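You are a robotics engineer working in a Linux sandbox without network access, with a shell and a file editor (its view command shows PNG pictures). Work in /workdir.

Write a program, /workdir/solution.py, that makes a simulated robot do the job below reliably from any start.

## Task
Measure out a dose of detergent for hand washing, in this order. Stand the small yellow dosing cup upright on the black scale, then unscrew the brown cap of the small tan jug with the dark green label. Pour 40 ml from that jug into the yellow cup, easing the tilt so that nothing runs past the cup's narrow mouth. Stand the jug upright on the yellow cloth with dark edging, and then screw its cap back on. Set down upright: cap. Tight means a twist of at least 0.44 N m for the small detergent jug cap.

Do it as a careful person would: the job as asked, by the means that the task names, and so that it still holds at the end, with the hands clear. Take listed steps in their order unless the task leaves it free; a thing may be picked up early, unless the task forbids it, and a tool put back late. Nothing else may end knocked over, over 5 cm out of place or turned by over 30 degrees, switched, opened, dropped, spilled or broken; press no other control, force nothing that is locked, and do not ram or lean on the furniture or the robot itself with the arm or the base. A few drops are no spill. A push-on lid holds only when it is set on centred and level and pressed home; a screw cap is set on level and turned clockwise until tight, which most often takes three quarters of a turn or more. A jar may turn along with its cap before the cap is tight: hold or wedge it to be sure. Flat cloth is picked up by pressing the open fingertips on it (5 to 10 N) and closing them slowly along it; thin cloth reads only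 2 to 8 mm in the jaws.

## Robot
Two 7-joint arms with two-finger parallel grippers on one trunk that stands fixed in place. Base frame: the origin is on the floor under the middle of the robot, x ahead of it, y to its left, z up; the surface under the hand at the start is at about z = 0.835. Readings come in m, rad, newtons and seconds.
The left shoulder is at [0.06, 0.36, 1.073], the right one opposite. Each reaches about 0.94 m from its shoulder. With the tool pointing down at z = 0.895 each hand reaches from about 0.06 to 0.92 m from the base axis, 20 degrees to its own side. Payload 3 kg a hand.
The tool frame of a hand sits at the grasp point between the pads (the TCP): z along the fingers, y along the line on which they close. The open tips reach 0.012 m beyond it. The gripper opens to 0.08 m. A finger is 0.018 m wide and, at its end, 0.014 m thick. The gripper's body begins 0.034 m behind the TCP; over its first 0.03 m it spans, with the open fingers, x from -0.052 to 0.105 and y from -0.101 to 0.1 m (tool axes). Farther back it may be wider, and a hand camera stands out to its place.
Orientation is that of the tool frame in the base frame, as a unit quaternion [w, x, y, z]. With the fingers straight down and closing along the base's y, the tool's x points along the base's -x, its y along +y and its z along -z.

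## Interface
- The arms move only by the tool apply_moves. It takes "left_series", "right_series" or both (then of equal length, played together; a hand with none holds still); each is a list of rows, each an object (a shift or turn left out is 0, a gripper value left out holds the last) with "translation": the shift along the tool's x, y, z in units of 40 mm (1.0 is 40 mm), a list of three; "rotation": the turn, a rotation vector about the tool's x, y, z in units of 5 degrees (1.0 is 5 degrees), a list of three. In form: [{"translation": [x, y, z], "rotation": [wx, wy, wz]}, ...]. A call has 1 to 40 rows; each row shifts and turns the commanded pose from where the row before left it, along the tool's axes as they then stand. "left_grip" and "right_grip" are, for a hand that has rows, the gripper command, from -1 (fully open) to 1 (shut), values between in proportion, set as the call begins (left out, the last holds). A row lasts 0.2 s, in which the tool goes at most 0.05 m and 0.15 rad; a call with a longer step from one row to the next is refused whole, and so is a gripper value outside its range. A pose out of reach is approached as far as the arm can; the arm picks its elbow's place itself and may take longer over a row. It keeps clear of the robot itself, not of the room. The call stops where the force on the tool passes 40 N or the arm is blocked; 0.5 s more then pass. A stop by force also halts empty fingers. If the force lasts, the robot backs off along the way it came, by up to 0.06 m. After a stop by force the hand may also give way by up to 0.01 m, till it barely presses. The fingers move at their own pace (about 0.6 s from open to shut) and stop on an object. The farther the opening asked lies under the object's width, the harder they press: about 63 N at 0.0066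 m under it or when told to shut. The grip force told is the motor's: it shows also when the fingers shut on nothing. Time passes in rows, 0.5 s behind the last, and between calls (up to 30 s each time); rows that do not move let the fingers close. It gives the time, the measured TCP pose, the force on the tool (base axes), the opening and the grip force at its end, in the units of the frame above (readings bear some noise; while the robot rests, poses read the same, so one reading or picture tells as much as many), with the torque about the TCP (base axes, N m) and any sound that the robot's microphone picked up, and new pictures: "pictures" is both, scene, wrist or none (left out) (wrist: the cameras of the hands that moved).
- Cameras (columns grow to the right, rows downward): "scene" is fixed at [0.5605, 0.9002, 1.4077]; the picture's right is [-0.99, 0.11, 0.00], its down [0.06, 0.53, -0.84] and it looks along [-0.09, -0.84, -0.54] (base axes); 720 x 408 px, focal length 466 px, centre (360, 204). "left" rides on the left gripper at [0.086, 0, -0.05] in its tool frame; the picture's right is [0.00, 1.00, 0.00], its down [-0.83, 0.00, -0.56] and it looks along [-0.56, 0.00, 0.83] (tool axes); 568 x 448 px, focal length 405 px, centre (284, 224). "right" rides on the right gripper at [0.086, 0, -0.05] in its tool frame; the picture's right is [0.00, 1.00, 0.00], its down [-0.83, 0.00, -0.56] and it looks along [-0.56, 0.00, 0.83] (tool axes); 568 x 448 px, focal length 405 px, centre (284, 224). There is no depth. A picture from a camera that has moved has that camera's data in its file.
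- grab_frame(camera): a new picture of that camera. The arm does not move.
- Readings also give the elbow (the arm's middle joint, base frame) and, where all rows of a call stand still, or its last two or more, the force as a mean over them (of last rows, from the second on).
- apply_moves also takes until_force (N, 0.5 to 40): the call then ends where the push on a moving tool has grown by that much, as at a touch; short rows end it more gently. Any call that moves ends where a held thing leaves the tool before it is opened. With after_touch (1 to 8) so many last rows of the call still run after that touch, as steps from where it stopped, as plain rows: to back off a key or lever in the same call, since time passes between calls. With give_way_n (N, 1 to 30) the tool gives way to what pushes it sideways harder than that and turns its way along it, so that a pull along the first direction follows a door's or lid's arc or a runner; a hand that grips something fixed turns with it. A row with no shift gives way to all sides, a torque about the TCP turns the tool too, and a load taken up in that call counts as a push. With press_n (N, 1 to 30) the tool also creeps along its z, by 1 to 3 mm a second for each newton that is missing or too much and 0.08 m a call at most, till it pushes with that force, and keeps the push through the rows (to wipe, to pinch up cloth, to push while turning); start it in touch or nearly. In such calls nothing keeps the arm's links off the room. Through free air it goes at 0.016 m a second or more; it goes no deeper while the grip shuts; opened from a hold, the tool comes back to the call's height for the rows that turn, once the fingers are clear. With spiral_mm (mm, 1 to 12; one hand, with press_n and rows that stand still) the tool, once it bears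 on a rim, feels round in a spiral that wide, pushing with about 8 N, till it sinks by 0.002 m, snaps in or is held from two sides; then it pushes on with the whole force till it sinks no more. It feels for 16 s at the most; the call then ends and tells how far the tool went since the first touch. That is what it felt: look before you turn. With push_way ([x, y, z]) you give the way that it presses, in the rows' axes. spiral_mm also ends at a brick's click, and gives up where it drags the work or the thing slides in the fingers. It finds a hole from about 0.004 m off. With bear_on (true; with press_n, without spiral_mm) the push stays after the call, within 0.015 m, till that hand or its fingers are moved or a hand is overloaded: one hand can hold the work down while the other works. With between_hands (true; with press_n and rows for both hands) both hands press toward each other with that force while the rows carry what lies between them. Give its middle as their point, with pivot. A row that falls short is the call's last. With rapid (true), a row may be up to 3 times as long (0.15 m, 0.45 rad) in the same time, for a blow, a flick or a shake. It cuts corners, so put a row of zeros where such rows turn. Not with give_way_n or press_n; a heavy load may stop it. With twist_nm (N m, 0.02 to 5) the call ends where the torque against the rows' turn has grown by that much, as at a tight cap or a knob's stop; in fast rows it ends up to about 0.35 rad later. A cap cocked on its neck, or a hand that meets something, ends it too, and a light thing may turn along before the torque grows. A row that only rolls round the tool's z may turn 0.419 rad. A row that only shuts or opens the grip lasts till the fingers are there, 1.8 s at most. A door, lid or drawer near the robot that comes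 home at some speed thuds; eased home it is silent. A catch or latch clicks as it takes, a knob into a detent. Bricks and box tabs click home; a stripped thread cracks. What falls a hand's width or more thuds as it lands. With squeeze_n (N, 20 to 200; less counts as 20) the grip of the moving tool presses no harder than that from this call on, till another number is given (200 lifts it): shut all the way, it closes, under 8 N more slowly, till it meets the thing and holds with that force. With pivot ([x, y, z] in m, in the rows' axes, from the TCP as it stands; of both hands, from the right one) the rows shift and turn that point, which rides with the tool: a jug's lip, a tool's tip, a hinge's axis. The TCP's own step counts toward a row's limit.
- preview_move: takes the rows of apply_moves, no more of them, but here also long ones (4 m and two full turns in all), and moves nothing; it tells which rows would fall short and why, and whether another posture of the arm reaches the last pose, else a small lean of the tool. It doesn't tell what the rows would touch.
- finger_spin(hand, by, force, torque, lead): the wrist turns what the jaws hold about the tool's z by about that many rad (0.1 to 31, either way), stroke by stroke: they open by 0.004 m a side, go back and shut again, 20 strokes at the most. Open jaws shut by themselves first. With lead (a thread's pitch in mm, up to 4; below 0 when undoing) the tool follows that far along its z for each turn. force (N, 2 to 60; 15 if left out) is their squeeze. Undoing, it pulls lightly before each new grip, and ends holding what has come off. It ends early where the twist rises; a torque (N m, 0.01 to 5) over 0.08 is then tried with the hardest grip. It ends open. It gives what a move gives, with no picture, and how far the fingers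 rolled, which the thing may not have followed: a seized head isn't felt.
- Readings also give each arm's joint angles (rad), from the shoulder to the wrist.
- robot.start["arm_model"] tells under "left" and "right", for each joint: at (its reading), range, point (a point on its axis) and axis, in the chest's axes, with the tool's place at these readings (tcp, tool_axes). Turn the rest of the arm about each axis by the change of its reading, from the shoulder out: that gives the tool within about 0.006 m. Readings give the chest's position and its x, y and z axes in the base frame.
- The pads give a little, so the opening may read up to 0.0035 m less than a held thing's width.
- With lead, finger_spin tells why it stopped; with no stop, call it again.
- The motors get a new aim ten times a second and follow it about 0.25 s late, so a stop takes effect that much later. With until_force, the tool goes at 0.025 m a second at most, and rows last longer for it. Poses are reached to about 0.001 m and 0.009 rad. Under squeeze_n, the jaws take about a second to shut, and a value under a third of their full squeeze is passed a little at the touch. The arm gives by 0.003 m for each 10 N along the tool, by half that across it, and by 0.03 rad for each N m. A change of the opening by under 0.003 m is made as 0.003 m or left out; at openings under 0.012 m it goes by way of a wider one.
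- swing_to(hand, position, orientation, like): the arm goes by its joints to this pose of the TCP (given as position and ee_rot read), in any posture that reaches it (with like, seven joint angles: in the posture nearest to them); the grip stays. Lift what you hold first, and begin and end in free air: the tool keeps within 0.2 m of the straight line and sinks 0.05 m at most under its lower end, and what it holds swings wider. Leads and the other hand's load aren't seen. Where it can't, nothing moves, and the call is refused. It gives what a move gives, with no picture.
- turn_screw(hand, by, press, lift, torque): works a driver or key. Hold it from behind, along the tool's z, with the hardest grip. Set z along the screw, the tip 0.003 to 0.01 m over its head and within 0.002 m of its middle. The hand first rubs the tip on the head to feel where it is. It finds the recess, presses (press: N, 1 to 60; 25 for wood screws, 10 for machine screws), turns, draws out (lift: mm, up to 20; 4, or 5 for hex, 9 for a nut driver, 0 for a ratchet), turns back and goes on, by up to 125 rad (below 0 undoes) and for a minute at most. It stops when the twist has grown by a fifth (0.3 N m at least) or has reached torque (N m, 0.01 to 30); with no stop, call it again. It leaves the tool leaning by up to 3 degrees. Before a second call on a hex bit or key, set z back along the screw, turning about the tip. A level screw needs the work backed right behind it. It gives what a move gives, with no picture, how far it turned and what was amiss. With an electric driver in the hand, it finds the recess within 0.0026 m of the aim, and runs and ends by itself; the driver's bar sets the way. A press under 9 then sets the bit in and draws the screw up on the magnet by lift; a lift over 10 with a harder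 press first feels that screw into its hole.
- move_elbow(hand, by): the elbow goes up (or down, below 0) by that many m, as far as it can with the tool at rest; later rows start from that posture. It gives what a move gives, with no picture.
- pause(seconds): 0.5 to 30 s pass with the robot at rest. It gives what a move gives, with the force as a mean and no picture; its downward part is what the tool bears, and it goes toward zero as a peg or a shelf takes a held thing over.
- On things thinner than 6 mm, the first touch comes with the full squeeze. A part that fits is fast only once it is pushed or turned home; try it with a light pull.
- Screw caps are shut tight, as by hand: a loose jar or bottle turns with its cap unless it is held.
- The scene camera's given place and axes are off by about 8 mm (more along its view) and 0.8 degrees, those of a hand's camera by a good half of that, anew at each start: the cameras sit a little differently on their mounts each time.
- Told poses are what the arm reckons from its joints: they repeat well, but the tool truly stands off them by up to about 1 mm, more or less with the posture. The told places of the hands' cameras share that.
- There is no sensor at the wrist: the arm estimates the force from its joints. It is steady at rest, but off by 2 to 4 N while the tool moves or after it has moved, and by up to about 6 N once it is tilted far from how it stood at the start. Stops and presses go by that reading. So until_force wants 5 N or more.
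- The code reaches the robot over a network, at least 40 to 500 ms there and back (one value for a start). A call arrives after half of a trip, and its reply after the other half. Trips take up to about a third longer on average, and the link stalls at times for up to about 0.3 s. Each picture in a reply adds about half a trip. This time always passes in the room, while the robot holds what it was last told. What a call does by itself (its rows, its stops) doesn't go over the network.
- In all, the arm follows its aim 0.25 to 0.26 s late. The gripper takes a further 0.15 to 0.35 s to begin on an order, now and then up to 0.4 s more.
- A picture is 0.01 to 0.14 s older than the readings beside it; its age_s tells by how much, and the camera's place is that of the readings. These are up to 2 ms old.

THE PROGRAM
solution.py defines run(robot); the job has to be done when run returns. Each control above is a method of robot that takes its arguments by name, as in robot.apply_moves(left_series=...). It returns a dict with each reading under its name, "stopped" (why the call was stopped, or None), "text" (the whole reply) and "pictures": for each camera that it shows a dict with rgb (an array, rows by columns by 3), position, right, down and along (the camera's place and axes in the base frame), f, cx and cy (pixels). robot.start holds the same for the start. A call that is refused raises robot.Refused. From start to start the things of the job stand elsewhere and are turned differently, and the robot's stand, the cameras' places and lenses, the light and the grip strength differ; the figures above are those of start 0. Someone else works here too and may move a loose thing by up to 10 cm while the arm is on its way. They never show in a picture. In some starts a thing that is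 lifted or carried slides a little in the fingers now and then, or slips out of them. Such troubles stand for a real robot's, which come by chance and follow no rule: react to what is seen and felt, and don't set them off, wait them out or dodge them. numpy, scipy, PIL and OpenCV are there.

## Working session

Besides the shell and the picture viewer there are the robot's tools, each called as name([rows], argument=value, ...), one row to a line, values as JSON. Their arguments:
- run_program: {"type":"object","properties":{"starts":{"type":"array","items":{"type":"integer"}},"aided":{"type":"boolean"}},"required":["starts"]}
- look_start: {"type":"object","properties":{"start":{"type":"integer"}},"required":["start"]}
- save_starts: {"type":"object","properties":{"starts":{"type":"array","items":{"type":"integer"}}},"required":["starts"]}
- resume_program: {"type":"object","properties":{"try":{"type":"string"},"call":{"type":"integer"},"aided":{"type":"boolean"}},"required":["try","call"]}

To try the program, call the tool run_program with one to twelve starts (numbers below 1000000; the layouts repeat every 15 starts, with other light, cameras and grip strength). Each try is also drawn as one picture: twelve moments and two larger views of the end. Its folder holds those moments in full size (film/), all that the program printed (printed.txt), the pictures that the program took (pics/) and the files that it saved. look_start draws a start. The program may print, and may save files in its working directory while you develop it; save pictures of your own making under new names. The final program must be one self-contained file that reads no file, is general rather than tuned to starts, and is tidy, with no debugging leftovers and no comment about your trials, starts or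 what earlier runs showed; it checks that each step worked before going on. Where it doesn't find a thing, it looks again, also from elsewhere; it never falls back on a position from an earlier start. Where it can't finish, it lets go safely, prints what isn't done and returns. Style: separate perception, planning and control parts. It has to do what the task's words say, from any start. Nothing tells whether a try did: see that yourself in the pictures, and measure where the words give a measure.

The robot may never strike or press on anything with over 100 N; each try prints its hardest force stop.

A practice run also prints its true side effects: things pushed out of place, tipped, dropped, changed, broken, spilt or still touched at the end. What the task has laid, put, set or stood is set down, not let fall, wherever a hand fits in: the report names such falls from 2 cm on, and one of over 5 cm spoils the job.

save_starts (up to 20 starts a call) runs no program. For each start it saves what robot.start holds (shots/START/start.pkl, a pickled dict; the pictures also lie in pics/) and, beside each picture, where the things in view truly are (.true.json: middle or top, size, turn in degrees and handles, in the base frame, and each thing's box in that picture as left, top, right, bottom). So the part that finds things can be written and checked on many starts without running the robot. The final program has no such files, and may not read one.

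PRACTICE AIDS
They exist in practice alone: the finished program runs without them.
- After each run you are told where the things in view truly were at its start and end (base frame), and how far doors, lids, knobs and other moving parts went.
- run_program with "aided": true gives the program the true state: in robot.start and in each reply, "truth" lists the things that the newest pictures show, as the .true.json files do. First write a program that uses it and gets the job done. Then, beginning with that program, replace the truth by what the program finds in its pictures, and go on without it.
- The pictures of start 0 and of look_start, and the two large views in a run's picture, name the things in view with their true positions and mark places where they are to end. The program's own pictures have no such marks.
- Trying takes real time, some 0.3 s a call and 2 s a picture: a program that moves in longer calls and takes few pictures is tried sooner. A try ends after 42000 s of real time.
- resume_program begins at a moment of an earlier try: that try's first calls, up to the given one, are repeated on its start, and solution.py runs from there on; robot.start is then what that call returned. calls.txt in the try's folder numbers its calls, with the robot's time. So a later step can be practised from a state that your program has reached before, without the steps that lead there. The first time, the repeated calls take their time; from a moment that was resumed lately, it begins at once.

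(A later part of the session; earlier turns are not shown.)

```bash
cd /workdir/dev; cat p3_*.py
```

```text
# ---------------------------------------------------------------------------- finding things

STANDS_ROUND = np.array([0.03, 0.03, 0, 0, 0, 0])  # how far a pose may be off: shifts, and turns in rad
STANDS_TURNED = np.array([0.03, 0.03, 0, 0, 0, 0.4])
STANDS_LEANING = np.array([0.03, 0.03, 0.002, 0.08, 0.08, 0.4])
HELD_BY_FLANKS = np.array([0.006, 0.002, 0.006, 0.015, 0.1, 0.03])
NEAR_REACH = 5  # pixels
EDGE_TRUST = 6.0  # a whole outline weighs as much as this many marks that are each good to a pixel


def outline_points(view, look, pose):
    """Points along a thing's visible outline, in its own frame, with their outward normals in the picture."""
    into_camera, covers = view.pose.inv() @ pose, []
    for colour, shape in look.items():
        covers.append(view.outlines(shape, pose))
        for index, part in enumerate(shape):
            pixels = view.pixels(into_camera(part))
            hull = cv2.convexHull(pixels.astype(np.float32), returnPoints=False)[:, 0]
            hull = np.r_[hull, hull[0]]
            sides = np.diff(pixels[hull], axis=0)
            lengths = np.maximum(np.linalg.norm(sides, axis=1), 1e-6)
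            run = np.r_[0, np.cumsum(lengths)]
            marks = np.arange(0, run[-1], max(5, run[-1] / 150))
            points = np.column_stack([np.interp(marks, run, part[hull, k]) for k in range(3)])
            normals = (sides[:, ::-1] * [1, -1] / lengths[:, None])[np.searchsorted(run, marks, "right") - 1]
            others = sum(covers[:-1], []) + covers[-1][:index] + covers[-1][index + 1:]
            hidden = (paint(others, view.rgb.shape[:2]) > 0) | ~view.uncovered()
            outside = view.pixels(into_camera(points)) + 2 * normals
            seen = cv2.remap((~hidden).astype(np.uint8), outside[None].astype(np.float32), None, cv2.INTER_NEAREST)[0] > 0
            if seen.any():
                yield colour, points[seen], normals[seen]


def steps_along(image, pixels, normals, reach, width):
    """At each whole offset along the normals, the image's mean just inside less its mean just outside."""
    offsets = np.arange(-reach - width, reach + width) + 0.5
    lines = cv2.remap(image, (pixels[:, None] + offsets[:, None] * normals[:, None]).astype(np.float32), None, cv2.INTER_LINEAR,
                      borderMode=cv2.BORDER_REPLICATE)
    total = np.cumsum(np.concatenate([0 * lines[:, :1], lines], axis=1), axis=1)
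    return (2 * total[:, width:-width] - total[:, :-2 * width] - total[:, 2 * width:]) / width


def nearest_edges(view, colour, pixels, normals, reach):
    """Along each normal, how far off the thing's edge lies, and whether there is one.

    From afar the edge is where the colour ends. Near by it is the sharpest change of tone, since sheen pales the rims.
    """
    fall = steps_along(view.likeness(colour), pixels, normals, reach, 4)
    if reach > NEAR_REACH:
        strength = fall / 1.15
    else:
        change = np.linalg.norm(steps_along(view.tones, pixels, normals, reach, 2) * [3, 3, 1], axis=2)
        strength = np.sqrt(change / 0.7) * np.clip(1 + 0.5 * fall, 0.3, 1.5)
    offsets = np.arange(-reach, reach + 1)
    best = np.argmax(strength * (1 - 0.2 * np.abs(offsets) / reach), axis=1)
    peak = strength[np.arange(len(best)), best]
    weights = np.maximum(strength - 0.8 * peak[:, None], 0) * (np.abs(offsets - offsets[best, None]) <= 2) + 1e-9
    return weights @ offsets / weights.sum(1), peak > 1


def coloured_share(views, look, pose):
    """Of what the pictures show within the thing's outline, the share that has the thing's colours."""
    good = total = 0
    for view in views:
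        free = view.uncovered()
        for colour, shape in look.items():
            inside = free & (paint(view.outlines(shape, pose), free.shape) > 0)
            good, total, free = good + np.sum(view.likeness(colour)[inside] >= 0), total + inside.sum(), free & ~inside
    return good / max(total, 300)


def fit(views, look, pose, spread, pivot=(0, 0, 0), reaches=(22, 12, 8, 5, 4)):
    """Move a thing till its outline lies on its edges in the pictures. Gives the pose and its merit, from 0 to 1."""
    free, pivot = spread > 0, Pose(pivot)

    def moved(x):
        change = np.zeros(6)
        change[free] = x * spread[free]
        return pose @ pivot @ Pose(change[:3], exp_rot(change[3:])) @ pivot.inv()

    def misses(x):
        now = moved(x)
        return np.concatenate([np.sum(view.project(now(points)) * normals, axis=1) - goals for view, points, normals, goals in edges])

    x = np.zeros(free.sum())
    for reach in reaches:
        edges, count = [], 0
        for view in views:
            for colour, points, normals in outline_points(view, look, moved(x)):
                pixels = view.project(moved(x)(points))
                offsets, sharp = nearest_edges(view, colour, pixels, normals, reach)
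                edges.append((view, points[sharp], normals[sharp], (np.sum(pixels * normals, axis=1) + offsets)[sharp]))
                count += len(points)
        if sum(len(edge[1]) for edge in edges) < 12:
            return pose, 0.0
        for _ in range(5):
            miss = misses(x)
            slopes = np.column_stack([(misses(x + 1e-3 * unit) - miss) / 1e-3 for unit in np.eye(len(x))])
            weighted = slopes.T * EDGE_TRUST / len(miss) / (1 + (miss / (0.45 * reach))**2)
            x = x - np.linalg.solve(weighted @ slopes + np.eye(len(x)), weighted @ miss + x)
    return moved(x), np.sum(np.abs(misses(x)) < 2.5) / max(count, 30) * coloured_share(views, look, moved(x))


def confirm(views, look, pose, spread, least=0.5):
    """The pose of a thing made exact, or None if it isn't about there."""
    seen, merit = fit(views, look, pose, spread)
    return seen if merit >= least and seen.gap(pose)[0] < 0.015 else None


def on_scale(pose, scale):
    return bool(np.all(np.abs(scale.inv()(pose.p)[:2] - [SCALE_MIDDLE, 0]) < SCALE_HALF))


def probe_score(views, look, places, yaws, within=1.0):
    """For each place and yaw, how well points inside the thing fall on its colours."""
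    score = np.zeros((len(places), len(yaws)))
    for colour, shape in look.items():
        probes = np.vstack([part.mean(0) + share * (part - part.mean(0))[::step] for part in shape
                            for share, step in ((0.85, 1 + len(part) // 12), (0.45, 1 + len(part) // 7))])
        probes = probes[np.hypot(probes[:, 0], probes[:, 1]) < within]
        for view in views if len(probes) else []:
            likeness = view.likeness(colour)
            for k, yaw in enumerate(yaws):
                score[:, k] += view.sample(likeness, places[:, None] + probes @ turn(UP, yaw).T).mean(1)
    return score


def find(views, look, z, spread, around, radius, least=0.5):
    """Pose of an upright thing that stands at the level z within a square about a place, or None."""
    steps = np.arange(-radius, radius + 1e-6, 0.006)
    places = np.array([[around[0] + a, around[1] + b, z] for a in steps for b in steps])
    score = probe_score(views, look, places, [0], within=0.024)[:, 0]
    yaws, starts = np.arange(0, 360, 10) if spread[5] else [0], []
    while len(starts) < 6 and score.max() > 0:
        distance = np.linalg.norm(places - places[score.argmax()], axis=1)
        near = places[distance < 0.02]
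        turned = probe_score(views, look, near, yaws)
        for _ in range(2 if spread[5] else 1):
            i, k = np.unravel_index(turned.argmax(), turned.shape)
            starts.append((turned[i, k], standing(near[i], z, yaws[k])))
            turned[:, np.abs(wrap(np.array(yaws) - yaws[k])) < 45] = -np.inf
        score[distance < 0.03] = 0
    starts = sorted(starts, key=lambda start: -start[0])[:3]
    fits = [fit(views, look, pose, spread) for value, pose in starts if value > 0.5 * starts[0][0]]
    pose, share = max(fits, key=lambda result: result[1], default=(None, 0))
    return pose if share >= least else None


def find_cloth(views, around, radius):
    """Middle and lie of the cloth's yellow face and the points that it covers, or None."""
    step, z = 0.003, COUNTER_Z + 0.01
    steps = np.arange(-radius, radius, step)
    grid = np.stack(np.meshgrid(around[0] + steps, around[1] + steps, [z], indexing="ij"), -1)[:, :, 0]
    yellow = np.max([view.sample(view.likeness("cloth"), grid) for view in views], axis=0) > 0.3
    black = np.max([view.sample(view.likeness("black"), grid) for view in views], axis=0) > 0
    count, labels = cv2.connectedComponents(cv2.morphologyEx(yellow.astype(np.uint8), cv2.MORPH_OPEN, np.ones((3, 3))))
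    faces = sorted((labels == k for k in range(1, count)), key=np.sum, reverse=True)
    for face in faces:
        edging = (cv2.dilate(face.astype(np.uint8), np.ones((5, 5))) > 0) & ~face
        if face.sum() * step**2 > 0.005 and black[edging].mean() > 0.35:
            points = grid[face]
            long_way = np.linalg.eigh(np.cov(points[:, :2].T))[1][:, 1]
            return standing(points.mean(0), z, np.degrees(np.arctan2(long_way[1], long_way[0]))), points
    return None
```

```bash
cd /workdir/dev; cat p4_*.py p5_*.py
```

```text
# ---------------------------------------------------------------------------- reading the scale

# The display's type at one character per millimetre: the ten digits and "g", each 12 wide.
TYPE = """
|                            ..           .                                           ..                                             |
|  :#####+      :+##:     .+#####+.   .+#####+.      .:##+.  .:#######+:   .+####+   +#########:  .+#####+.   .+#####+               |
| .+##+###:   .+####:    .+##++###+   +##++###+      :###+.  .:##:::++:.   +##+###+  .:+++:+###: .:##+:+##+. .:##++###:              |
| :#:   +#+. .+#++##:    :##+  .+#+...##+   +#+..    +###+.  .:#:         :#+.  :#+.        :#+. :+#:   :##: :+#:   +#+.             |
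|.+#:   :##:  :. .##.    .::.   :#+.. :.    :#+..  .:+###+.  .++.         +#:              .++.  :##:   :##: :##:   .##:   .+##+::++.|
|.+#:   .##:     .##.          .+#+ .      .:#+    :+::+#+.  .+#:  ..    .+#.             .+#+   .+#:   :#+. :##:   .##:  :+########.|
|.++:   .##:     .##.          :##:       .:#+.    :+. :#+.  .+######+.  .+#:::#+:        :#+.    .+#+:+++.  :##:   .##+  +##.  :###.|
| +#:   .##+     :##.         :##+.     .+##+    .++:  :#+.  .+##+####+. .########:      .++:      :#####:   .+#+. .:##+ .##+    +##.|
|.+#:   .##+     :##.        :##+       .:###+   .+:   :#+    .:.   :##: .##+.  +##.    .:#+.     .+++:+##:   :########: .##+    +##.|
|.+#:   .##:     .##.      .+##:.          .+#+  :#:   :#+.         .+#+ .##:    ##:    .+#:     :+#:   :##:   :+#+++#+: .##:    :##.|
|.+#:   .##:     .##.      :##:     .       .+#::+##+++####:.       .+#+ .##:    +#:    .#+:     +##:   .##+        .++: .##+    :##.|
| +#:   .#+.     .##.     +#+.      .:++.   .+#::+#########+:.::    .##:  +#:    +#:    :#+.     +##.   .##+        .#+: .##+    +##.|
| :#+.  :#:.     .+#:    .+##:      ..##+. .:#+..     .+#+.  :##+   :##:  :##   :##.   .+#:      +##:   :##+ .+#+  .+#:   +##.  .+##.|
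|  +######.  .+++#####+: :#########:. +#######+        :#+.  .+#######:.  .###++##+    :+#:      .+##+++##+. .:#######.   :#########.|
|  .+###+:   .+########+ :#########:   :#####:         +#+.    :#####:      +####+     :##:        +#####+.    :####+.     :###+:+##.|
|                                                                 .           ..                     ...                         :##.|
|                                                                                                                         ...    +#+ |
|                                                                                                                        .+##+..:##: |
|                                                                                                                         .+######+  |
|                                                                                                                            .::.    |
"""
INK = " .:+#"
DOTS_PER_MM = 2
ADVANCE_MM, SPACE_MM = 11.7, 5.9


def lettering(number):
    """The ink of the display when it shows this many grams."""
    sheet = np.array([[INK.index(c) for c in line.strip("|")] for line in TYPE.split("\n")[1:-1]], np.float32)
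    glyphs = [int(digit) for digit in str(number)] + [10]
    lefts = np.arange(len(glyphs)) * ADVANCE_MM + (np.array(glyphs) == 10) * SPACE_MM
    lefts += 25 - (lefts[-1] + 12) / 2
    size = (50 * DOTS_PER_MM, len(sheet) * DOTS_PER_MM)
    return sum(cv2.warpAffine(sheet[:, 12 * k:12 * k + 12], DOTS_PER_MM * np.array([[1, 0, left + 0.25], [0, 1, 0.25]]), size)
               for k, left in zip(glyphs, lefts))


def display_ink(view, scale):
    """The display seen square on, as darkness against its own background."""
    half = np.round(DISPLAY_HALF * 1000 * DOTS_PER_MM).astype(int)
    slack, rim = 8 * DOTS_PER_MM, 2 * DOTS_PER_MM
    up, across = (np.arange(n + slack - 0.5, -n - slack, -1) / 1000 / DOTS_PER_MM for n in half)
    grid = np.stack(np.meshgrid(up, across, [SCALE_HEIGHT], indexing="ij"), -1)[:, :, 0]
    picture = view.sample(view.rgb[..., 1].astype(np.float32), scale(grid))
    blank = np.pad(np.ones(2 * half, np.float32), rim)
    column, row = cv2.minMaxLoc(cv2.matchTemplate(np.sqrt(picture), blank, cv2.TM_CCOEFF_NORMED))[3]
    face = picture[row + rim + 3:row + rim + 2 * half[0] - 3, column + 2 * rim:column + 2 * half[1]]
    ground = cv2.GaussianBlur(cv2.morphologyEx(cv2.GaussianBlur(face, (0, 0), 1), cv2.MORPH_CLOSE, np.ones((15, 15))), (0, 0), 2)
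    return np.pad(np.clip(1 - face / np.maximum(ground, 1), 0, 1), ((rim, rim), (0, 0)))


class DisplayReader:
    def __init__(self):
        self.samples = [(number, cv2.GaussianBlur(lettering(number), (0, 0), blur * DOTS_PER_MM))
                        for number in range(100) for blur in (0.2, 0.6, 1.0)]

    def read(self, view, scale):
        """Grams shown, or None where the picture isn't clear."""
        if not view.shows(scale(DISPLAY[0])).all():
            return None
        ink = display_ink(view, scale)
        score, number = max((cv2.matchTemplate(ink, sample, cv2.TM_CCOEFF_NORMED).max(), number) for number, sample in self.samples)
        self.score = score
        return number if score > 0.85 else None


# ============================================================================ planning

SHOULDERS = {"left": np.array([0.06, 0.36]), "right": np.array([0.06, -0.36])}
PARKED = {"left": Pose([0.42, 0.58, 1.2], tool_axes(0)), "right": Pose([0.42, -0.2, 1.22], tool_axes(0))}
TRAVEL_Z = COUNTER_Z + 0.28  # the fingers pass over the jug at this height
LEFT_AZIMUTHS = (-190, 75)  # how far the left wrist turns a downward tool

# Pictures that cover the counter in front of the arms: point looked at, azimuth, dip, distance.
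OVERVIEW = {
    "right": [((0.55, 0.05, 0.88), -35, 98, 0.42), ((0.56, 0.11, 0.92), 10, 103, 0.42),
              ((0.53, 0.16, 0.89), 40, 85, 0.44), ((0.50, 0.28, 0.84), 65, 94, 0.42)],
    "left": [((0.53, 0.36, 0.84), 45, 90, 0.43), ((0.53, 0.42, 0.84), 0, 100, 0.44), ((0.53, 0.32, 0.84), -35, 88, 0.48),
             ((0.56, 0.16, 0.93), -60, 100, 0.42), ((0.56, 0.18, 0.93), -5, 105, 0.42)],
}
WORKSPACE = (0.55, 0.28), 0.38

# Where the tool grips, above a thing's foot.
CUP_GRIP_Z, CAP_GRIP_Z, NECK_GRIP_Z = 0.043, 0.032, 0.17
SIDE_GRIP = Pose([-0.0175, 0, 0.103], tool_axes(0, 20))  # on the jug's flanks, from the side without the handle

# The jug's yaw while it is opened, while it pours and on the cloth; the pour's heading from the handle's.
OPENING_YAW, POURING_YAW, RESTING_YAW, POUR_HEADING = -85, -110, -70, 55
POUR_POINT = 0.013 * heading(POUR_HEADING) + 0.157 * UP  # where the stream leaves the jug


def solid(shape, step=0.007):
    """Points that fill a shape."""
    grids = [block(part.min(0), part.max(0), step) for part in shape]
    return np.vstack([*shape, *(grid[Delaunay(part).find_simplex(grid) >= 0] for part, grid in zip(shape, grids))])


HAND_POINTS = np.vstack([
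    block([-0.032, -0.103, -0.105], [0.032, 0.103, -0.034]), block([-0.052, -0.022, -0.09], [0, 0.022, -0.034]),
    block([0.06, -0.02, -0.085], [0.11, 0.02, -0.034]), block([-0.05, -0.05, -0.26], [0.05, 0.05, -0.105], 0.02),
])
OPEN_FINGER_POINTS = np.vstack([block([-0.009, 0.04 * side, -0.034], [0.009, 0.058 * side, 0.012]) for side in (-1, 1)])
JUG_POINTS, CUP_POINTS = solid(JUG), solid(CUP)
SHUT_JUG_POINTS = np.vstack([JUG_POINTS, solid(CAP) + CAP_SEAT * UP])


def camera_at(target, azimuth, dip, distance):
    """Tool pose from which the hand's camera looks at a point."""
    camera = Pose(R=tool_axes(azimuth, dip)) @ CAMERA_ON_TOOL
    return Pose(np.asarray(target) - distance * camera.R[:, 2] - camera.p, tool_axes(azimuth, dip))


def looks_around(side, place):
    """Tool poses for pictures of one place from three sides."""
    middle = {"left": -20, "right": 25}[side]
    return [camera_at([place[0], place[1], COUNTER_Z + 0.09], middle + offset, 98, 0.38) for offset in (35, -35, 0)]


class Room:
    """The free room for the hands: the front of the counter, up to a hand's width behind the scale."""

    def __init__(self, scale):
        self.into_scale = scale.inv()

    def crowding(self, tool, obstacles=None):
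        """A cost that grows as the open hand nears the back of the counter or the obstacles."""
        points = tool(np.vstack([HAND_POINTS, OPEN_FINGER_POINTS]))
        room = SCALE_MIDDLE + SCALE_HALF[0] + 0.135 - self.into_scale(points)[:, 0].max()
        if obstacles is not None:
            room = min(room, obstacles.query(points, distance_upper_bound=0.05)[0].min())
        return 3 * (max(0, 0.035 - room) / 0.02) ** 2


def axes_for_cup(cup, jug, room):
    """How to turn the hand so that it comes down on the cup beside the jug."""
    obstacles = cKDTree(jug(SHUT_JUG_POINTS))

    def cost(choice):
        tool = Pose(cup.p + CUP_GRIP_Z * UP, tool_axes(*choice))
        return max(room.crowding(tool.raised(z), obstacles) for z in (0, 0.05, 0.1)) + abs(choice[0] + 15) / 200 + (90 - choice[1]) / 40

    return tool_axes(*min(product(range(-150, 76, 15), (90, 78, 66)), key=cost))


def plan_jug_turn(jug, goal, room):
    """Azimuth at which to take the jug from above, and the turn that the wrist can then give it."""
    def reachable(azimuth, wanted):
        return np.clip(azimuth + wanted, *LEFT_AZIMUTHS) - azimuth

    def cost(choice):
        azimuth, wanted = choice
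        crowding = room.crowding(Pose(jug.p + (CAP_SEAT + CAP_GRIP_Z) * UP, tool_axes(azimuth)))
        return crowding + abs(wanted - reachable(azimuth, wanted)) / 15 + (abs(wanted) + max(abs(azimuth + 45), abs(azimuth + wanted + 45))) / 200

    short = wrap(goal.yaw - jug.yaw)
    azimuth, wanted = min(product(range(-170, 71, 10), (short, short - np.copysign(360, short))), key=cost)
    return azimuth, reachable(azimuth, wanted)


def opening_place(scale, cloth_points):
    """Where the jug is to stand for opening: in both hands' reach, between the scale and the cloth."""
    cloth = cKDTree(cloth_points[:, :2])

    def cost(offset):
        place = scale([SCALE_MIDDLE - 0.05 + offset[0], offset[1] - 0.25, 0])
        return np.hypot(*offset) + 5 * max(0, 0.11 - cloth.query(place[:2])[0])

    dx, dy = min(product(np.arange(-0.01, 0.051, 0.01), np.arange(-0.05, 0.041, 0.01)), key=cost)
    return standing(scale([SCALE_MIDDLE - 0.05 + dx, dy - 0.25, 0]), COUNTER_Z, OPENING_YAW)


def resting_place(cloth):
    """The jug with the middle of its footprint on the middle of the cloth."""
    middle = cloth.p + [0.005, -0.014, 0]
    return standing(middle - JUG_MIDDLE * heading(RESTING_YAW), COUNTER_Z + 0.01, RESTING_YAW)


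def side_approach(jug):
    """Tool poses from above the jug's bare side down to the grip on its flanks."""
    jug = standing(jug.p, jug.p[2], jug.yaw)
    high = jug @ Pose(SIDE_GRIP.p + [-0.09, 0, 0.17], tool_axes(0, 65))
    return high, (jug @ SIDE_GRIP @ Pose([0, 0, -0.07])).raised(0.01), jug @ SIDE_GRIP


def pouring_tool(tilt, cup, scale, jug_in_hand):
    """Tool pose at which the jug, tilted this far, pours into the cup's middle from as low as it safely can."""
    R = turn(np.cross(UP, heading(POURING_YAW + POUR_HEADING)), tilt) @ turn(UP, POURING_YAW)
    jug = Pose(cup.p - R @ POUR_POINT, R)
    tool = jug @ jug_in_hand.inv()
    points = np.vstack([jug(JUG_POINTS), tool(HAND_POINTS)])
    off_cup = np.linalg.norm(points[:, :2] - cup.p[:2], axis=1) - CUP_RADIUS - 0.01
    off_scale = np.max(np.abs(scale.inv()(points)[:, :2] - [SCALE_MIDDLE, 0]) - SCALE_HALF, axis=1) - 0.01
    floor = np.max([np.full(len(points), COUNTER_Z), cup.p[2] + CUP_HEIGHT - np.maximum(off_cup, 0) * 2,
                    COUNTER_Z + SCALE_HEIGHT - np.maximum(off_scale, 0) * 2], axis=0)
    return tool.raised(np.max(floor + 0.012 - points[:, 2]))


def watching_poses(scale):
    """Tool poses from which the right camera sees display, cup and neck at once; the closest come first."""
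    target = scale([0.05, 0.02, 0.075])
    return [camera_at(target, *choice) for choice in ((85, 62, 0.32), (90, 55, 0.34), (75, 66, 0.35))]


def over_neck(jug, height, azimuth):
    """Tool pose on the jug's axis that holds the cap this far above its seat."""
    lean = exp_rot(np.cross(UP, jug.R[:, 2]))
    return Pose(jug((CAP_SEAT + CAP_GRIP_Z + height) * UP), lean @ tool_axes(azimuth))


def rows_between(start, goal, pace, roll_near):
    """Rows for apply_moves along a straight line, and their roll in rad, which is the one nearest to roll_near."""
    relative = start.R.T @ goal.R
    axis = np.cross(UP, relative[:, 2])
    swing = axis / max(np.linalg.norm(axis), 1e-9) * np.arctan2(np.linalg.norm(axis), relative[2, 2])
    roll = np.radians(Pose(R=exp_rot(-swing) @ relative).yaw)
    roll += 2 * np.pi * np.round((roll_near - roll) / (2 * np.pi))
    step, angle, eased = pace
    count = max(np.linalg.norm(goal.p - start.p) / step, np.degrees(np.hypot(np.linalg.norm(swing), roll)) / angle, 1)
    shares = np.linspace(0, 1, int(np.ceil(count * (1.5 if eased else 1))) + 1)
    if eased:
        shares = shares**2 * (3 - 2 * shares)
    poses = [Pose(start.p + s * (goal.p - start.p), start.R @ exp_rot(s * swing) @ exp_rot(s * roll * UP)) for s in shares]
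    steps = [a.inv() @ b for a, b in zip(poses, poses[1:])]
    return [{"translation": (s.p / 0.04).tolist(), "rotation": (np.degrees(log_rot(s.R)) / 5).tolist()} for s in steps], roll


class Dosing:
    """Chooses the jug's next tilt from the weights read so far."""

    FIRST_TILT, LAST_TILT, EASE_BACK = 55.0, 100.0, 5.0

    def __init__(self, wanted):
        self.wanted, self.tilt, self.poured, self.gain = wanted, self.FIRST_TILT, 0, 0.0

    def note(self, poured):
        self.gain, self.poured = 0.5 * self.gain + 0.5 * max(poured - self.poured, 0), max(poured, self.poured)

    @property
    def enough(self):
        """Whether what is on its way will make up the dose."""
        return self.poured + 2 * self.gain >= self.wanted - 0.5

    def next_tilt(self):
        good_gain = np.clip((self.wanted - self.poured) / 8, 0.6, 2.5)
        if self.poured == 0:
            self.tilt += 0.8
        elif self.gain < 0.6 * good_gain:
            self.tilt += 0.25
        elif self.gain > 2 * good_gain:
            self.tilt -= 0.5
        return self.tilt
```

```bash
cd /workdir/dev; cat p6_*.py
```

```text
# ============================================================================ control

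# Paces: metres and degrees a row at the most, and whether to ease in and out.
FREE, NEAR, CARRY, BRIMFUL, TOUCH = (0.045, 8, False), (0.02, 6, False), (0.03, 8, True), (0.025, 4, True), (0.004, 1, False)
WRIST_MIDDLE = -0.785  # rad, the middle of the last joint's range
WRIST_SENSE = {"left": -1, "right": 1}  # how that joint runs as the tool rolls

DOSE_ML, GRAMS_PER_ML = 40, 1.02
CAP_TWIST = 0.6  # N m, a safe way past tight


class Trouble(Exception):
    """A step didn't work out; it may be tried again."""


class Arm:
    def __init__(self, robot, side, readings):
        self.robot, self.side, self.readings = robot, side, readings
        self.camera = Camera()
        self.holds, self.held_width = None, None

    def reading(self, name):
        return self.readings[f"{self.side}_{name}"]

    @property
    def pose(self):
        return Pose(self.reading("position"), Rotation.from_quat(np.roll(self.reading("ee_rot"), -1)).as_matrix())

    @property
    def gap(self):
        return self.reading("finger_gap")

    def command(self, control, **arguments):
        try:
            reply = getattr(self.robot, control)(**arguments)
        except self.robot.Refused as refusal:
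            raise Trouble(f"the robot refused {control}: {refusal}")
        self.readings.update(reply)
        return reply

    def rows_through(self, poses, pace, start=None):
        """Rows along straight lines, rolled whichever way round keeps the wrist nearest its middle."""
        rows, here = [], start or self.pose
        wrist = WRIST_SENSE[self.side] * (self.reading("joint angles")[6] - WRIST_MIDDLE)
        for pose in poses:
            a, b = (np.degrees(np.arctan2(*(p.p[:2] - SHOULDERS[self.side])[::-1])) for p in (here, pose))
            wrist -= np.radians(wrap(b - a)) * pose.R[2, 2]
            more, roll = rows_between(here, pose, pace, -wrist if pose.R[2, 2] < -0.8 else 0)
            rows, here, wrist = rows + more, pose, wrist + roll
        return rows

    def play(self, rows, **options):
        """Play rows; gives why they were stopped, or None."""
        for first in range(0, len(rows), 40):
            stopped = self.command("apply_moves", **{f"{self.side}_series": rows[first:first + 40]}, **options)["stopped"]
            self.check_hold()
            if stopped:
                return stopped
        return None

    def check_hold(self):
        if self.holds and self.gap < self.held_width - 0.008:
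            lost, self.holds = self.holds, None
            raise Trouble(f"the {lost} slipped out of the {self.side} hand")

    def move(self, *poses, pace=FREE, within=0.004):
        """Go through the poses in straight lines and make sure of the last."""
        for _ in range(3):
            stopped = self.play(self.rows_through(poses, pace))
            distance, angle = self.pose.gap(poses[-1])
            if distance < within and angle < 2:
                return
            if stopped or distance > 0.02 or angle > 10:
                break
            poses, pace = poses[-1:], NEAR
        if distance > 0.006 or angle > 3:
            raise Trouble(f"the {self.side} hand stopped {1000 * distance:.0f} mm and {angle:.0f} degrees short ({stopped})")

    def travel(self, goal, pace=FREE):
        """Go to a pose by way of the free room over the things."""
        here = self.pose
        up = [here.at_height(TRAVEL_Z)] if here.p[2] < TRAVEL_Z - 0.01 else []
        over = [goal.at_height(TRAVEL_Z)] if goal.p[2] < TRAVEL_Z - 0.01 else []
        self.move(*up, *over, goal, pace=pace)

    def can_reach(self, pose):
        reply = self.robot.preview_move(**{f"{self.side}_series": self.rows_through([pose], (0.15, 25, False))})
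        return not reply.get(f"{self.side} hand would fall short")

    def park(self):
        if self.pose.gap(PARKED[self.side])[0] > 0.01:
            self.travel(PARKED[self.side])

    def look(self):
        return View(self.robot.grab_frame(camera=self.side)["pictures"][self.side], self.camera, self.gap)

    def look_from(self, pose):
        self.travel(pose)
        return self.look()

    def reach_in(self, grasp):
        """The last stretch to a grip, which has to be free."""
        for _ in range(2):
            self.play(self.rows_through([grasp], TOUCH), until_force=8)
            if self.pose.gap(grasp)[0] < 0.004:
                return
        raise Trouble(f"the {self.side} hand met something on its way to a grip")

    def grip(self, name, width, squeeze):
        self.play([{}], **{f"{self.side}_grip": 1}, squeeze_n=squeeze)
        if abs(self.gap - width) > 0.006:
            raise Trouble(f"the {self.side} jaws shut to {1000 * self.gap:.0f} mm, which isn't the {name}")
        self.holds, self.held_width = name, self.gap

    def release(self):
        self.holds = None
        self.play([{}], **{f"{self.side}_grip": -1})

    def lower(self, onto, force=6):
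        """Go on toward a pose, and a little past it, till what is held bears on something."""
        way = onto.p - self.pose.p
        past = onto.shifted(0.012 * way / np.linalg.norm(way))
        for _ in range(4):
            before = self.pose
            if not self.play(self.rows_through([past], TOUCH), until_force=force):
                break
            if np.linalg.norm(self.pose.p - past.p) < 0.016 or self.pose.gap(before)[0] < 0.003:
                return
        raise Trouble(f"the {self.holds} found nothing to stand on")

    def spin(self, by, torque, lead):
        self.holds = None
        return self.command("finger_spin", hand=self.side, by=by, force=60, torque=torque, lead=lead)


class Job:
    def __init__(self, robot):
        self.readings = dict(robot.start)
        self.left, self.right = Arm(robot, "left", self.readings), Arm(robot, "right", self.readings)
        self.reader = DisplayReader()
        self.scale = self.cup = self.jug = self.cap = self.cloth = self.cloth_points = self.room = None
        self.jug_is_open = False
        self.jug_in_hand = self.empty_weight = self.dosing = self.tilt = None

    # ------------------------------------------------------------------------ looking

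    def overview(self, arm):
        self.other(arm).park()
        return [arm.look_from(camera_at(*spot)) for spot in OVERVIEW[arm.side]]

    def other(self, arm):
        return self.right if arm is self.left else self.left

    def survey(self):
        views = []
        for arm in (self.right, self.left):
            own = self.overview(arm)
            if not arm.camera.calibrate(own):
                raise Trouble(f"the {arm.side} camera's pictures have too little in common")
            views += own
        self.scale = self.required("scale", find(views, SCALE_LOOK, COUNTER_Z, STANDS_TURNED, *WORKSPACE))
        self.jug = self.required("jug", find(views, SHUT_JUG_LOOK, COUNTER_Z, STANDS_TURNED, *WORKSPACE))
        self.cup = self.required("cup", find(views, CUP_LOOK, COUNTER_Z, STANDS_ROUND, *WORKSPACE))
        self.cloth, self.cloth_points = self.required("cloth", find_cloth(views, *WORKSPACE))
        self.room = Room(self.scale)

    @staticmethod
    def required(name, found):
        if found is None:
            raise Trouble(f"the {name} wasn't found")
        return found

    def seek(self, arm, name, look, spread, last):
        """Look for a thing that isn't where it was last seen: first about there, then everywhere."""
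        print(f"Looking for the {name} again.")
        views = [arm.look_from(pose) for pose in looks_around(arm.side, last.p)]
        found = self.find_standing(views, look, spread, last.p, 0.17)
        if found is None and not self.other(arm).holds:
            found = self.find_standing(self.overview(arm), look, spread, *WORKSPACE)
        return self.required(name, found)

    def find_standing(self, views, look, spread, around, radius):
        """A thing on the counter or on the scale, whichever agrees with where it is seen."""
        for z in (COUNTER_Z, COUNTER_Z + SCALE_HEIGHT):
            pose = find(views, look, z, spread, around, radius)
            if pose is not None and on_scale(pose, self.scale) == (z > COUNTER_Z):
                return pose
        return None

    def close_in(self, arm, name, look, spread, pose, hovers):
        """Go through the hover poses for a thing, looking from each, till it is seen to stay where it is."""
        for _ in range(3):
            for k in range(len(hovers(pose))):
                if k == 0:
                    arm.travel(hovers(pose)[0])
                else:
                    arm.move(hovers(pose)[k], pace=NEAR)
                seen = confirm([arm.look()], look, pose, spread)
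                if seen is None:
                    break
                pose = seen
            else:
                return pose
            pose = self.seek(arm, name, look, spread, pose)
        raise Trouble(f"the {name} couldn't be made out from near by")

    # ------------------------------------------------------------------------ the steps

    def cup_onto_scale(self):
        left = self.left

        def hovers(cup):
            axes = axes_for_cup(cup, self.jug, self.room)
            return [Pose(cup.p + z * UP, axes) for z in (0.15, 0.085)]

        self.cup = self.close_in(left, "cup", CUP_LOOK, STANDS_ROUND, self.cup, hovers)
        grasp = Pose(self.cup.p + CUP_GRIP_Z * UP, left.pose.R)
        left.move(grasp.raised(0.033), pace=NEAR, within=0.002)
        left.reach_in(grasp)
        left.grip("cup", 2 * CUP_RADIUS, squeeze=20)
        pan = self.scale(PAN_AT)
        down = Pose(pan + CUP_GRIP_Z * UP, grasp.R)
        left.move(grasp.at_height(down.p[2] + 0.018), down.raised(0.018), pace=CARRY)
        left.lower(down, force=5)
        left.release()
        self.cup = Pose(pan)
        left.move(down.raised(0.06), pace=NEAR)
        view = left.look_from(camera_at(self.scale([0.07, 0, 0.03]), -15, 100, 0.32))
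        self.scale = self.required("scale", confirm([view], SCALE_LOOK, self.scale, STANDS_TURNED))
        self.cup = self.required("cup on the scale", confirm([view], CUP_LOOK, self.cup, STANDS_ROUND))
        self.empty_weight = self.reader.read(view, self.scale)

    @property
    def jug_look(self):
        return OPEN_JUG_LOOK if self.jug_is_open else SHUT_JUG_LOOK

    def bring_jug_to(self, goal):
        """Carry and turn the jug by its top, in as many goes as the wrist needs."""
        left, grip_z = self.left, NECK_GRIP_Z if self.jug_is_open else CAP_SEAT + CAP_GRIP_Z

        def hovers(jug):
            azimuth = plan_jug_turn(jug, goal, self.room)[0]
            return [Pose(jug.p + (grip_z + z) * UP, tool_axes(azimuth)) for z in (0.1, 0.036)]

        for _ in range(3):
            if np.linalg.norm(self.jug.p - goal.p) < 0.02 and abs(wrap(self.jug.yaw - goal.yaw)) < 12:
                return
            self.jug = self.close_in(left, "jug", self.jug_look, STANDS_TURNED, self.jug, hovers)
            grasp = Pose(self.jug.p + grip_z * UP, left.pose.R)
            swing = plan_jug_turn(self.jug, goal, self.room)[1]
            left.move(grasp.raised(0.028), pace=NEAR, within=0.002)
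            left.reach_in(grasp)
            left.grip("jug's top", CROWN_WIDTH, squeeze=200)
            across = Pose(goal.p + grip_z * UP, grasp.R)
            down = Pose(across.p, turn(UP, swing) @ grasp.R)
            in_hand = left.pose.inv() @ self.jug
            try:
                left.move(grasp.raised(0.036), across.raised(0.036), down.raised(0.02), pace=CARRY)
                left.lower(down, force=7)
            finally:
                carried = left.pose @ in_hand
                self.jug = standing(carried.p, COUNTER_Z, carried.yaw)
            left.release()
            left.move(down.raised(0.04), pace=NEAR)
        raise Trouble("the jug couldn't be turned into place")

    def take_jug(self, spread):
        """Grip the standing jug by its flanks."""
        left = self.left
        self.jug = self.close_in(left, "jug", self.jug_look, spread, self.jug, lambda jug: side_approach(jug)[:1])
        _, before, grasp = side_approach(self.jug)
        left.move(before, pace=NEAR, within=0.002)
        left.move(grasp @ Pose([0, 0, -0.04]), pace=NEAR)
        left.reach_in(grasp)
        left.grip("jug", JUG_WIDTH, squeeze=200)

    def leave_jug(self):
        """Open the left hand and draw it back the way it came."""
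        high, before, _ = side_approach(self.left.pose @ SIDE_GRIP.inv())
        self.left.release()
        self.left.move(before, high, pace=NEAR)

    def unscrew(self):
        right = self.right
        if self.left.holds != "jug":
            right.park()
            self.bring_jug_to(opening_place(self.scale, self.cloth_points))
            self.take_jug(STANDS_TURNED)
        views = [right.look_from(over_neck(self.jug, 0.11, 60)), right.look_from(over_neck(self.jug, 0.085, 25))]
        self.jug = self.required("held jug", confirm(views, SHUT_JUG_LOOK, self.jug, STANDS_LEANING))
        right.move(over_neck(self.jug, 0.028, 25), pace=NEAR, within=0.002)
        right.reach_in(over_neck(self.jug, 0, 25))
        right.grip("cap", CROWN_WIDTH, squeeze=200)
        for _ in range(3):
            if "come off" in str(right.spin(by=-9, torque=1.5, lead=-3)["stopped"]):
                break
        else:
            raise Trouble("the cap didn't come off")
        right.holds, self.jug_is_open = "cap", True
        right.play(right.rows_through([right.pose.raised(0.025)], TOUCH), until_force=12)
        right.move(over_neck(self.jug, 0.06, 25), pace=NEAR)
        view = right.look()
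        view.cover(CAP, right.pose @ Pose(CAP_GRIP_Z * UP, tool_axes(0)))
        self.jug = self.required("open jug", confirm([view], OPEN_JUG_LOOK, self.jug, STANDS_LEANING))

    def tilt_to(self, tilt, pace=BRIMFUL):
        """Tilt the jug about its pouring point."""
        count = int(np.ceil(abs(tilt - self.tilt) / 3)) or 1
        poses = [pouring_tool(t, self.cup, self.scale, self.jug_in_hand) for t in np.linspace(self.tilt, tilt, count + 1)[1:]]
        stopped = self.left.play(self.left.rows_through(poses, (pace[0], 3.1, False), start=self.aim))
        self.tilt, self.aim = tilt, poses[-1]
        if stopped or self.left.pose.gap(self.aim)[0] > 0.008:
            raise Trouble(f"the jug didn't follow its tilt ({stopped})")

    def watch(self):
        """Put the right camera where it reads the scale."""
        for pose in watching_poses(self.scale):
            try:
                self.right.move(self.right.pose.at_height(pose.p[2]), pose)
            except Trouble:
                continue
            view = self.right.look()
            if self.reader.read(view, self.scale) is not None:
                return view
        raise Trouble("the display can't be read")

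    def follow_jug(self, view):
        """Note how the jug sits in the left hand now."""
        pose, share = fit([view], OPEN_JUG_LOOK, self.left.pose @ self.jug_in_hand, HELD_BY_FLANKS, SIDE_GRIP.p)
        print("in hand", np.round((self.left.pose.inv() @ pose).p - self.jug_in_hand.p, 4), np.round(np.degrees(log_rot(self.jug_in_hand.R.T @ (self.left.pose.inv() @ pose).R)), 1), round(share, 2))

    def weigh(self):
        self.view = self.right.look()
        return self.reader.read(self.view, self.scale)

    def pour(self):
        left, right = self.left, self.right
        place = self.jug
        right.move(right.pose.shifted([0, -0.15, 0.01]), pace=CARRY)
        self.jug_in_hand = left.pose.inv() @ self.jug
        self.tilt, self.aim = 0, pouring_tool(0, self.cup, self.scale, self.jug_in_hand)
        left.move(left.pose.at_height(self.aim.p[2]), self.aim, pace=BRIMFUL)
        left.command("move_elbow", hand="left", by=0.15)

        self.cap = standing(place.p + [0, -0.02, 0], COUNTER_Z)
        down = Pose(self.cap.p + CAP_GRIP_Z * UP, tool_axes(25))
        right.move(down.at_height(right.pose.p[2]), down.raised(0.02), pace=CARRY)
        right.lower(down, force=5)
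        right.release()
        right.move(down.raised(0.06), pace=NEAR)
        self.cap = self.required("cap", confirm([right.look()], CAP_LOOK, self.cap, STANDS_ROUND))

        self.tilt_to(40)
        view = self.watch()
        self.follow_jug(view)
        self.cup = self.required("cup on the scale", confirm([view], CUP_LOOK, self.cup, STANDS_ROUND))
        self.empty_weight = self.reader.read(view, self.scale)
        dosing = Dosing(DOSE_ML * GRAMS_PER_ML)
        for _ in range(4):
            while not dosing.enough and dosing.tilt < dosing.LAST_TILT:
                self.tilt_to(dosing.next_tilt())
                grams = self.weigh()
                print("pour", self.readings["t"], round(self.tilt, 2), round((left.pose @ self.jug_in_hand).lean, 2), grams, round(float(self.reader.score), 2))
                if grams is None:
                    break
                dosing.note(grams - self.empty_weight)
            self.tilt_to(self.tilt - dosing.EASE_BACK)
            for _ in range(3):
                grams = self.weigh()
                print("back", self.readings["t"], round(self.tilt, 2), grams)
                left.command("pause", seconds=1)
            self.follow_jug(self.view)
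            dosing.note(grams - self.empty_weight)
            dosing.gain, dosing.tilt = 0, dosing.tilt - 0.75
            if dosing.poured >= dosing.wanted - 1.5:
                break
        self.tilt_to(40)
        print("final", self.weigh(), self.empty_weight)
        right.move(right.pose.shifted([-0.02, -0.12, 0.03]))
        self.tilt_to(0)

    def take_cap(self):
        right = self.right
        self.cap = self.close_in(right, "cap", CAP_LOOK, STANDS_ROUND, self.cap, lambda cap: [Pose(cap.p + z * UP, tool_axes(25)) for z in (0.14, 0.068)])
        grasp = Pose(self.cap.p + CAP_GRIP_Z * UP, tool_axes(25))
        right.move(grasp.raised(0.028), pace=NEAR, within=0.002)
        right.reach_in(grasp)
        right.grip("cap", CROWN_WIDTH, squeeze=200)

    def look_past_cap(self):
        view = self.right.look()
        view.cover(CAP, self.right.pose @ Pose(CAP_GRIP_Z * UP, tool_axes(0)))
        return view

    def jug_onto_cloth(self):
        left, right = self.left, self.right
        self.take_cap()
        right.travel(camera_at(self.cloth.p + 0.07 * heading(20), 20, 95, 0.42), pace=CARRY)
        down = resting_place(self.cloth) @ self.jug_in_hand.inv()
        short = down.shifted([-0.03, 0.15, 0])
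        left.move(short.at_height(left.pose.p[2]), short.raised(0.03), pace=BRIMFUL)
        self.cloth, self.cloth_points = self.required("cloth", find_cloth([self.look_past_cap()], self.cloth.p, 0.2))
        down = resting_place(self.cloth) @ self.jug_in_hand.inv()
        left.move(down.raised(0.03), pace=BRIMFUL)
        left.lower(down, force=7)
        self.jug = left.pose @ self.jug_in_hand
        left.release()
        left.command("pause", seconds=1)
        self.jug = self.required("jug on the cloth", confirm([self.look_past_cap()], OPEN_JUG_LOOK, self.jug, STANDS_LEANING))

    def screw_cap_on(self):
        left, right = self.left, self.right
        left.grip("jug", JUG_WIDTH, squeeze=200)
        views = []
        for height, azimuth in ((0.1, 55), (0.065, 5)):
            right.move(over_neck(self.jug, height, azimuth), pace=CARRY)
            views.append(self.look_past_cap())
        self.jug = self.required("held jug", confirm(views, OPEN_JUG_LOOK, self.jug, STANDS_LEANING))
        right.move(over_neck(self.jug, 0.03, 5), pace=NEAR, within=0.002)
        right.lower(over_neck(self.jug, 0.004, 5))
        print("cap at", (self.jug.inv() @ right.pose).p - (CAP_SEAT + CAP_GRIP_Z) * UP)
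        right.play([{}] * 3, press_n=8)
        reply = right.spin(by=12, torque=CAP_TWIST, lead=3)
        print("spin", reply["stopped"], reply.get("fingers rolled"), (self.jug.inv() @ right.pose).p - (CAP_SEAT + CAP_GRIP_Z) * UP)
        right.release()
        right.move(right.pose.raised(0.04), over_neck(self.jug, 0.06, 5), pace=NEAR)
        right.look()
        right.look_from(camera_at(self.jug(0.12 * UP), 40, 60, 0.3))
        self.leave_jug()
        right.look()

    def finish(self):
        self.right.park()
        self.left.park()


def run(robot):
    job = Job(robot)
    for step in (job.survey, job.cup_onto_scale, job.unscrew, job.pour, job.jug_onto_cloth, job.screw_cap_on, job.finish):
        try:
            try:
                step()
            except Trouble as trouble:
                if step.__name__ != "cup_onto_scale":
                    raise
                print("AGAIN", trouble)
                job.left.release()
                step()
            print("done", step.__name__, job.readings["t"])
        except Trouble as trouble:
            print("TROUBLE", step.__name__, trouble, job.readings["t"])
            job.left.look(), job.right.look()
            return
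```

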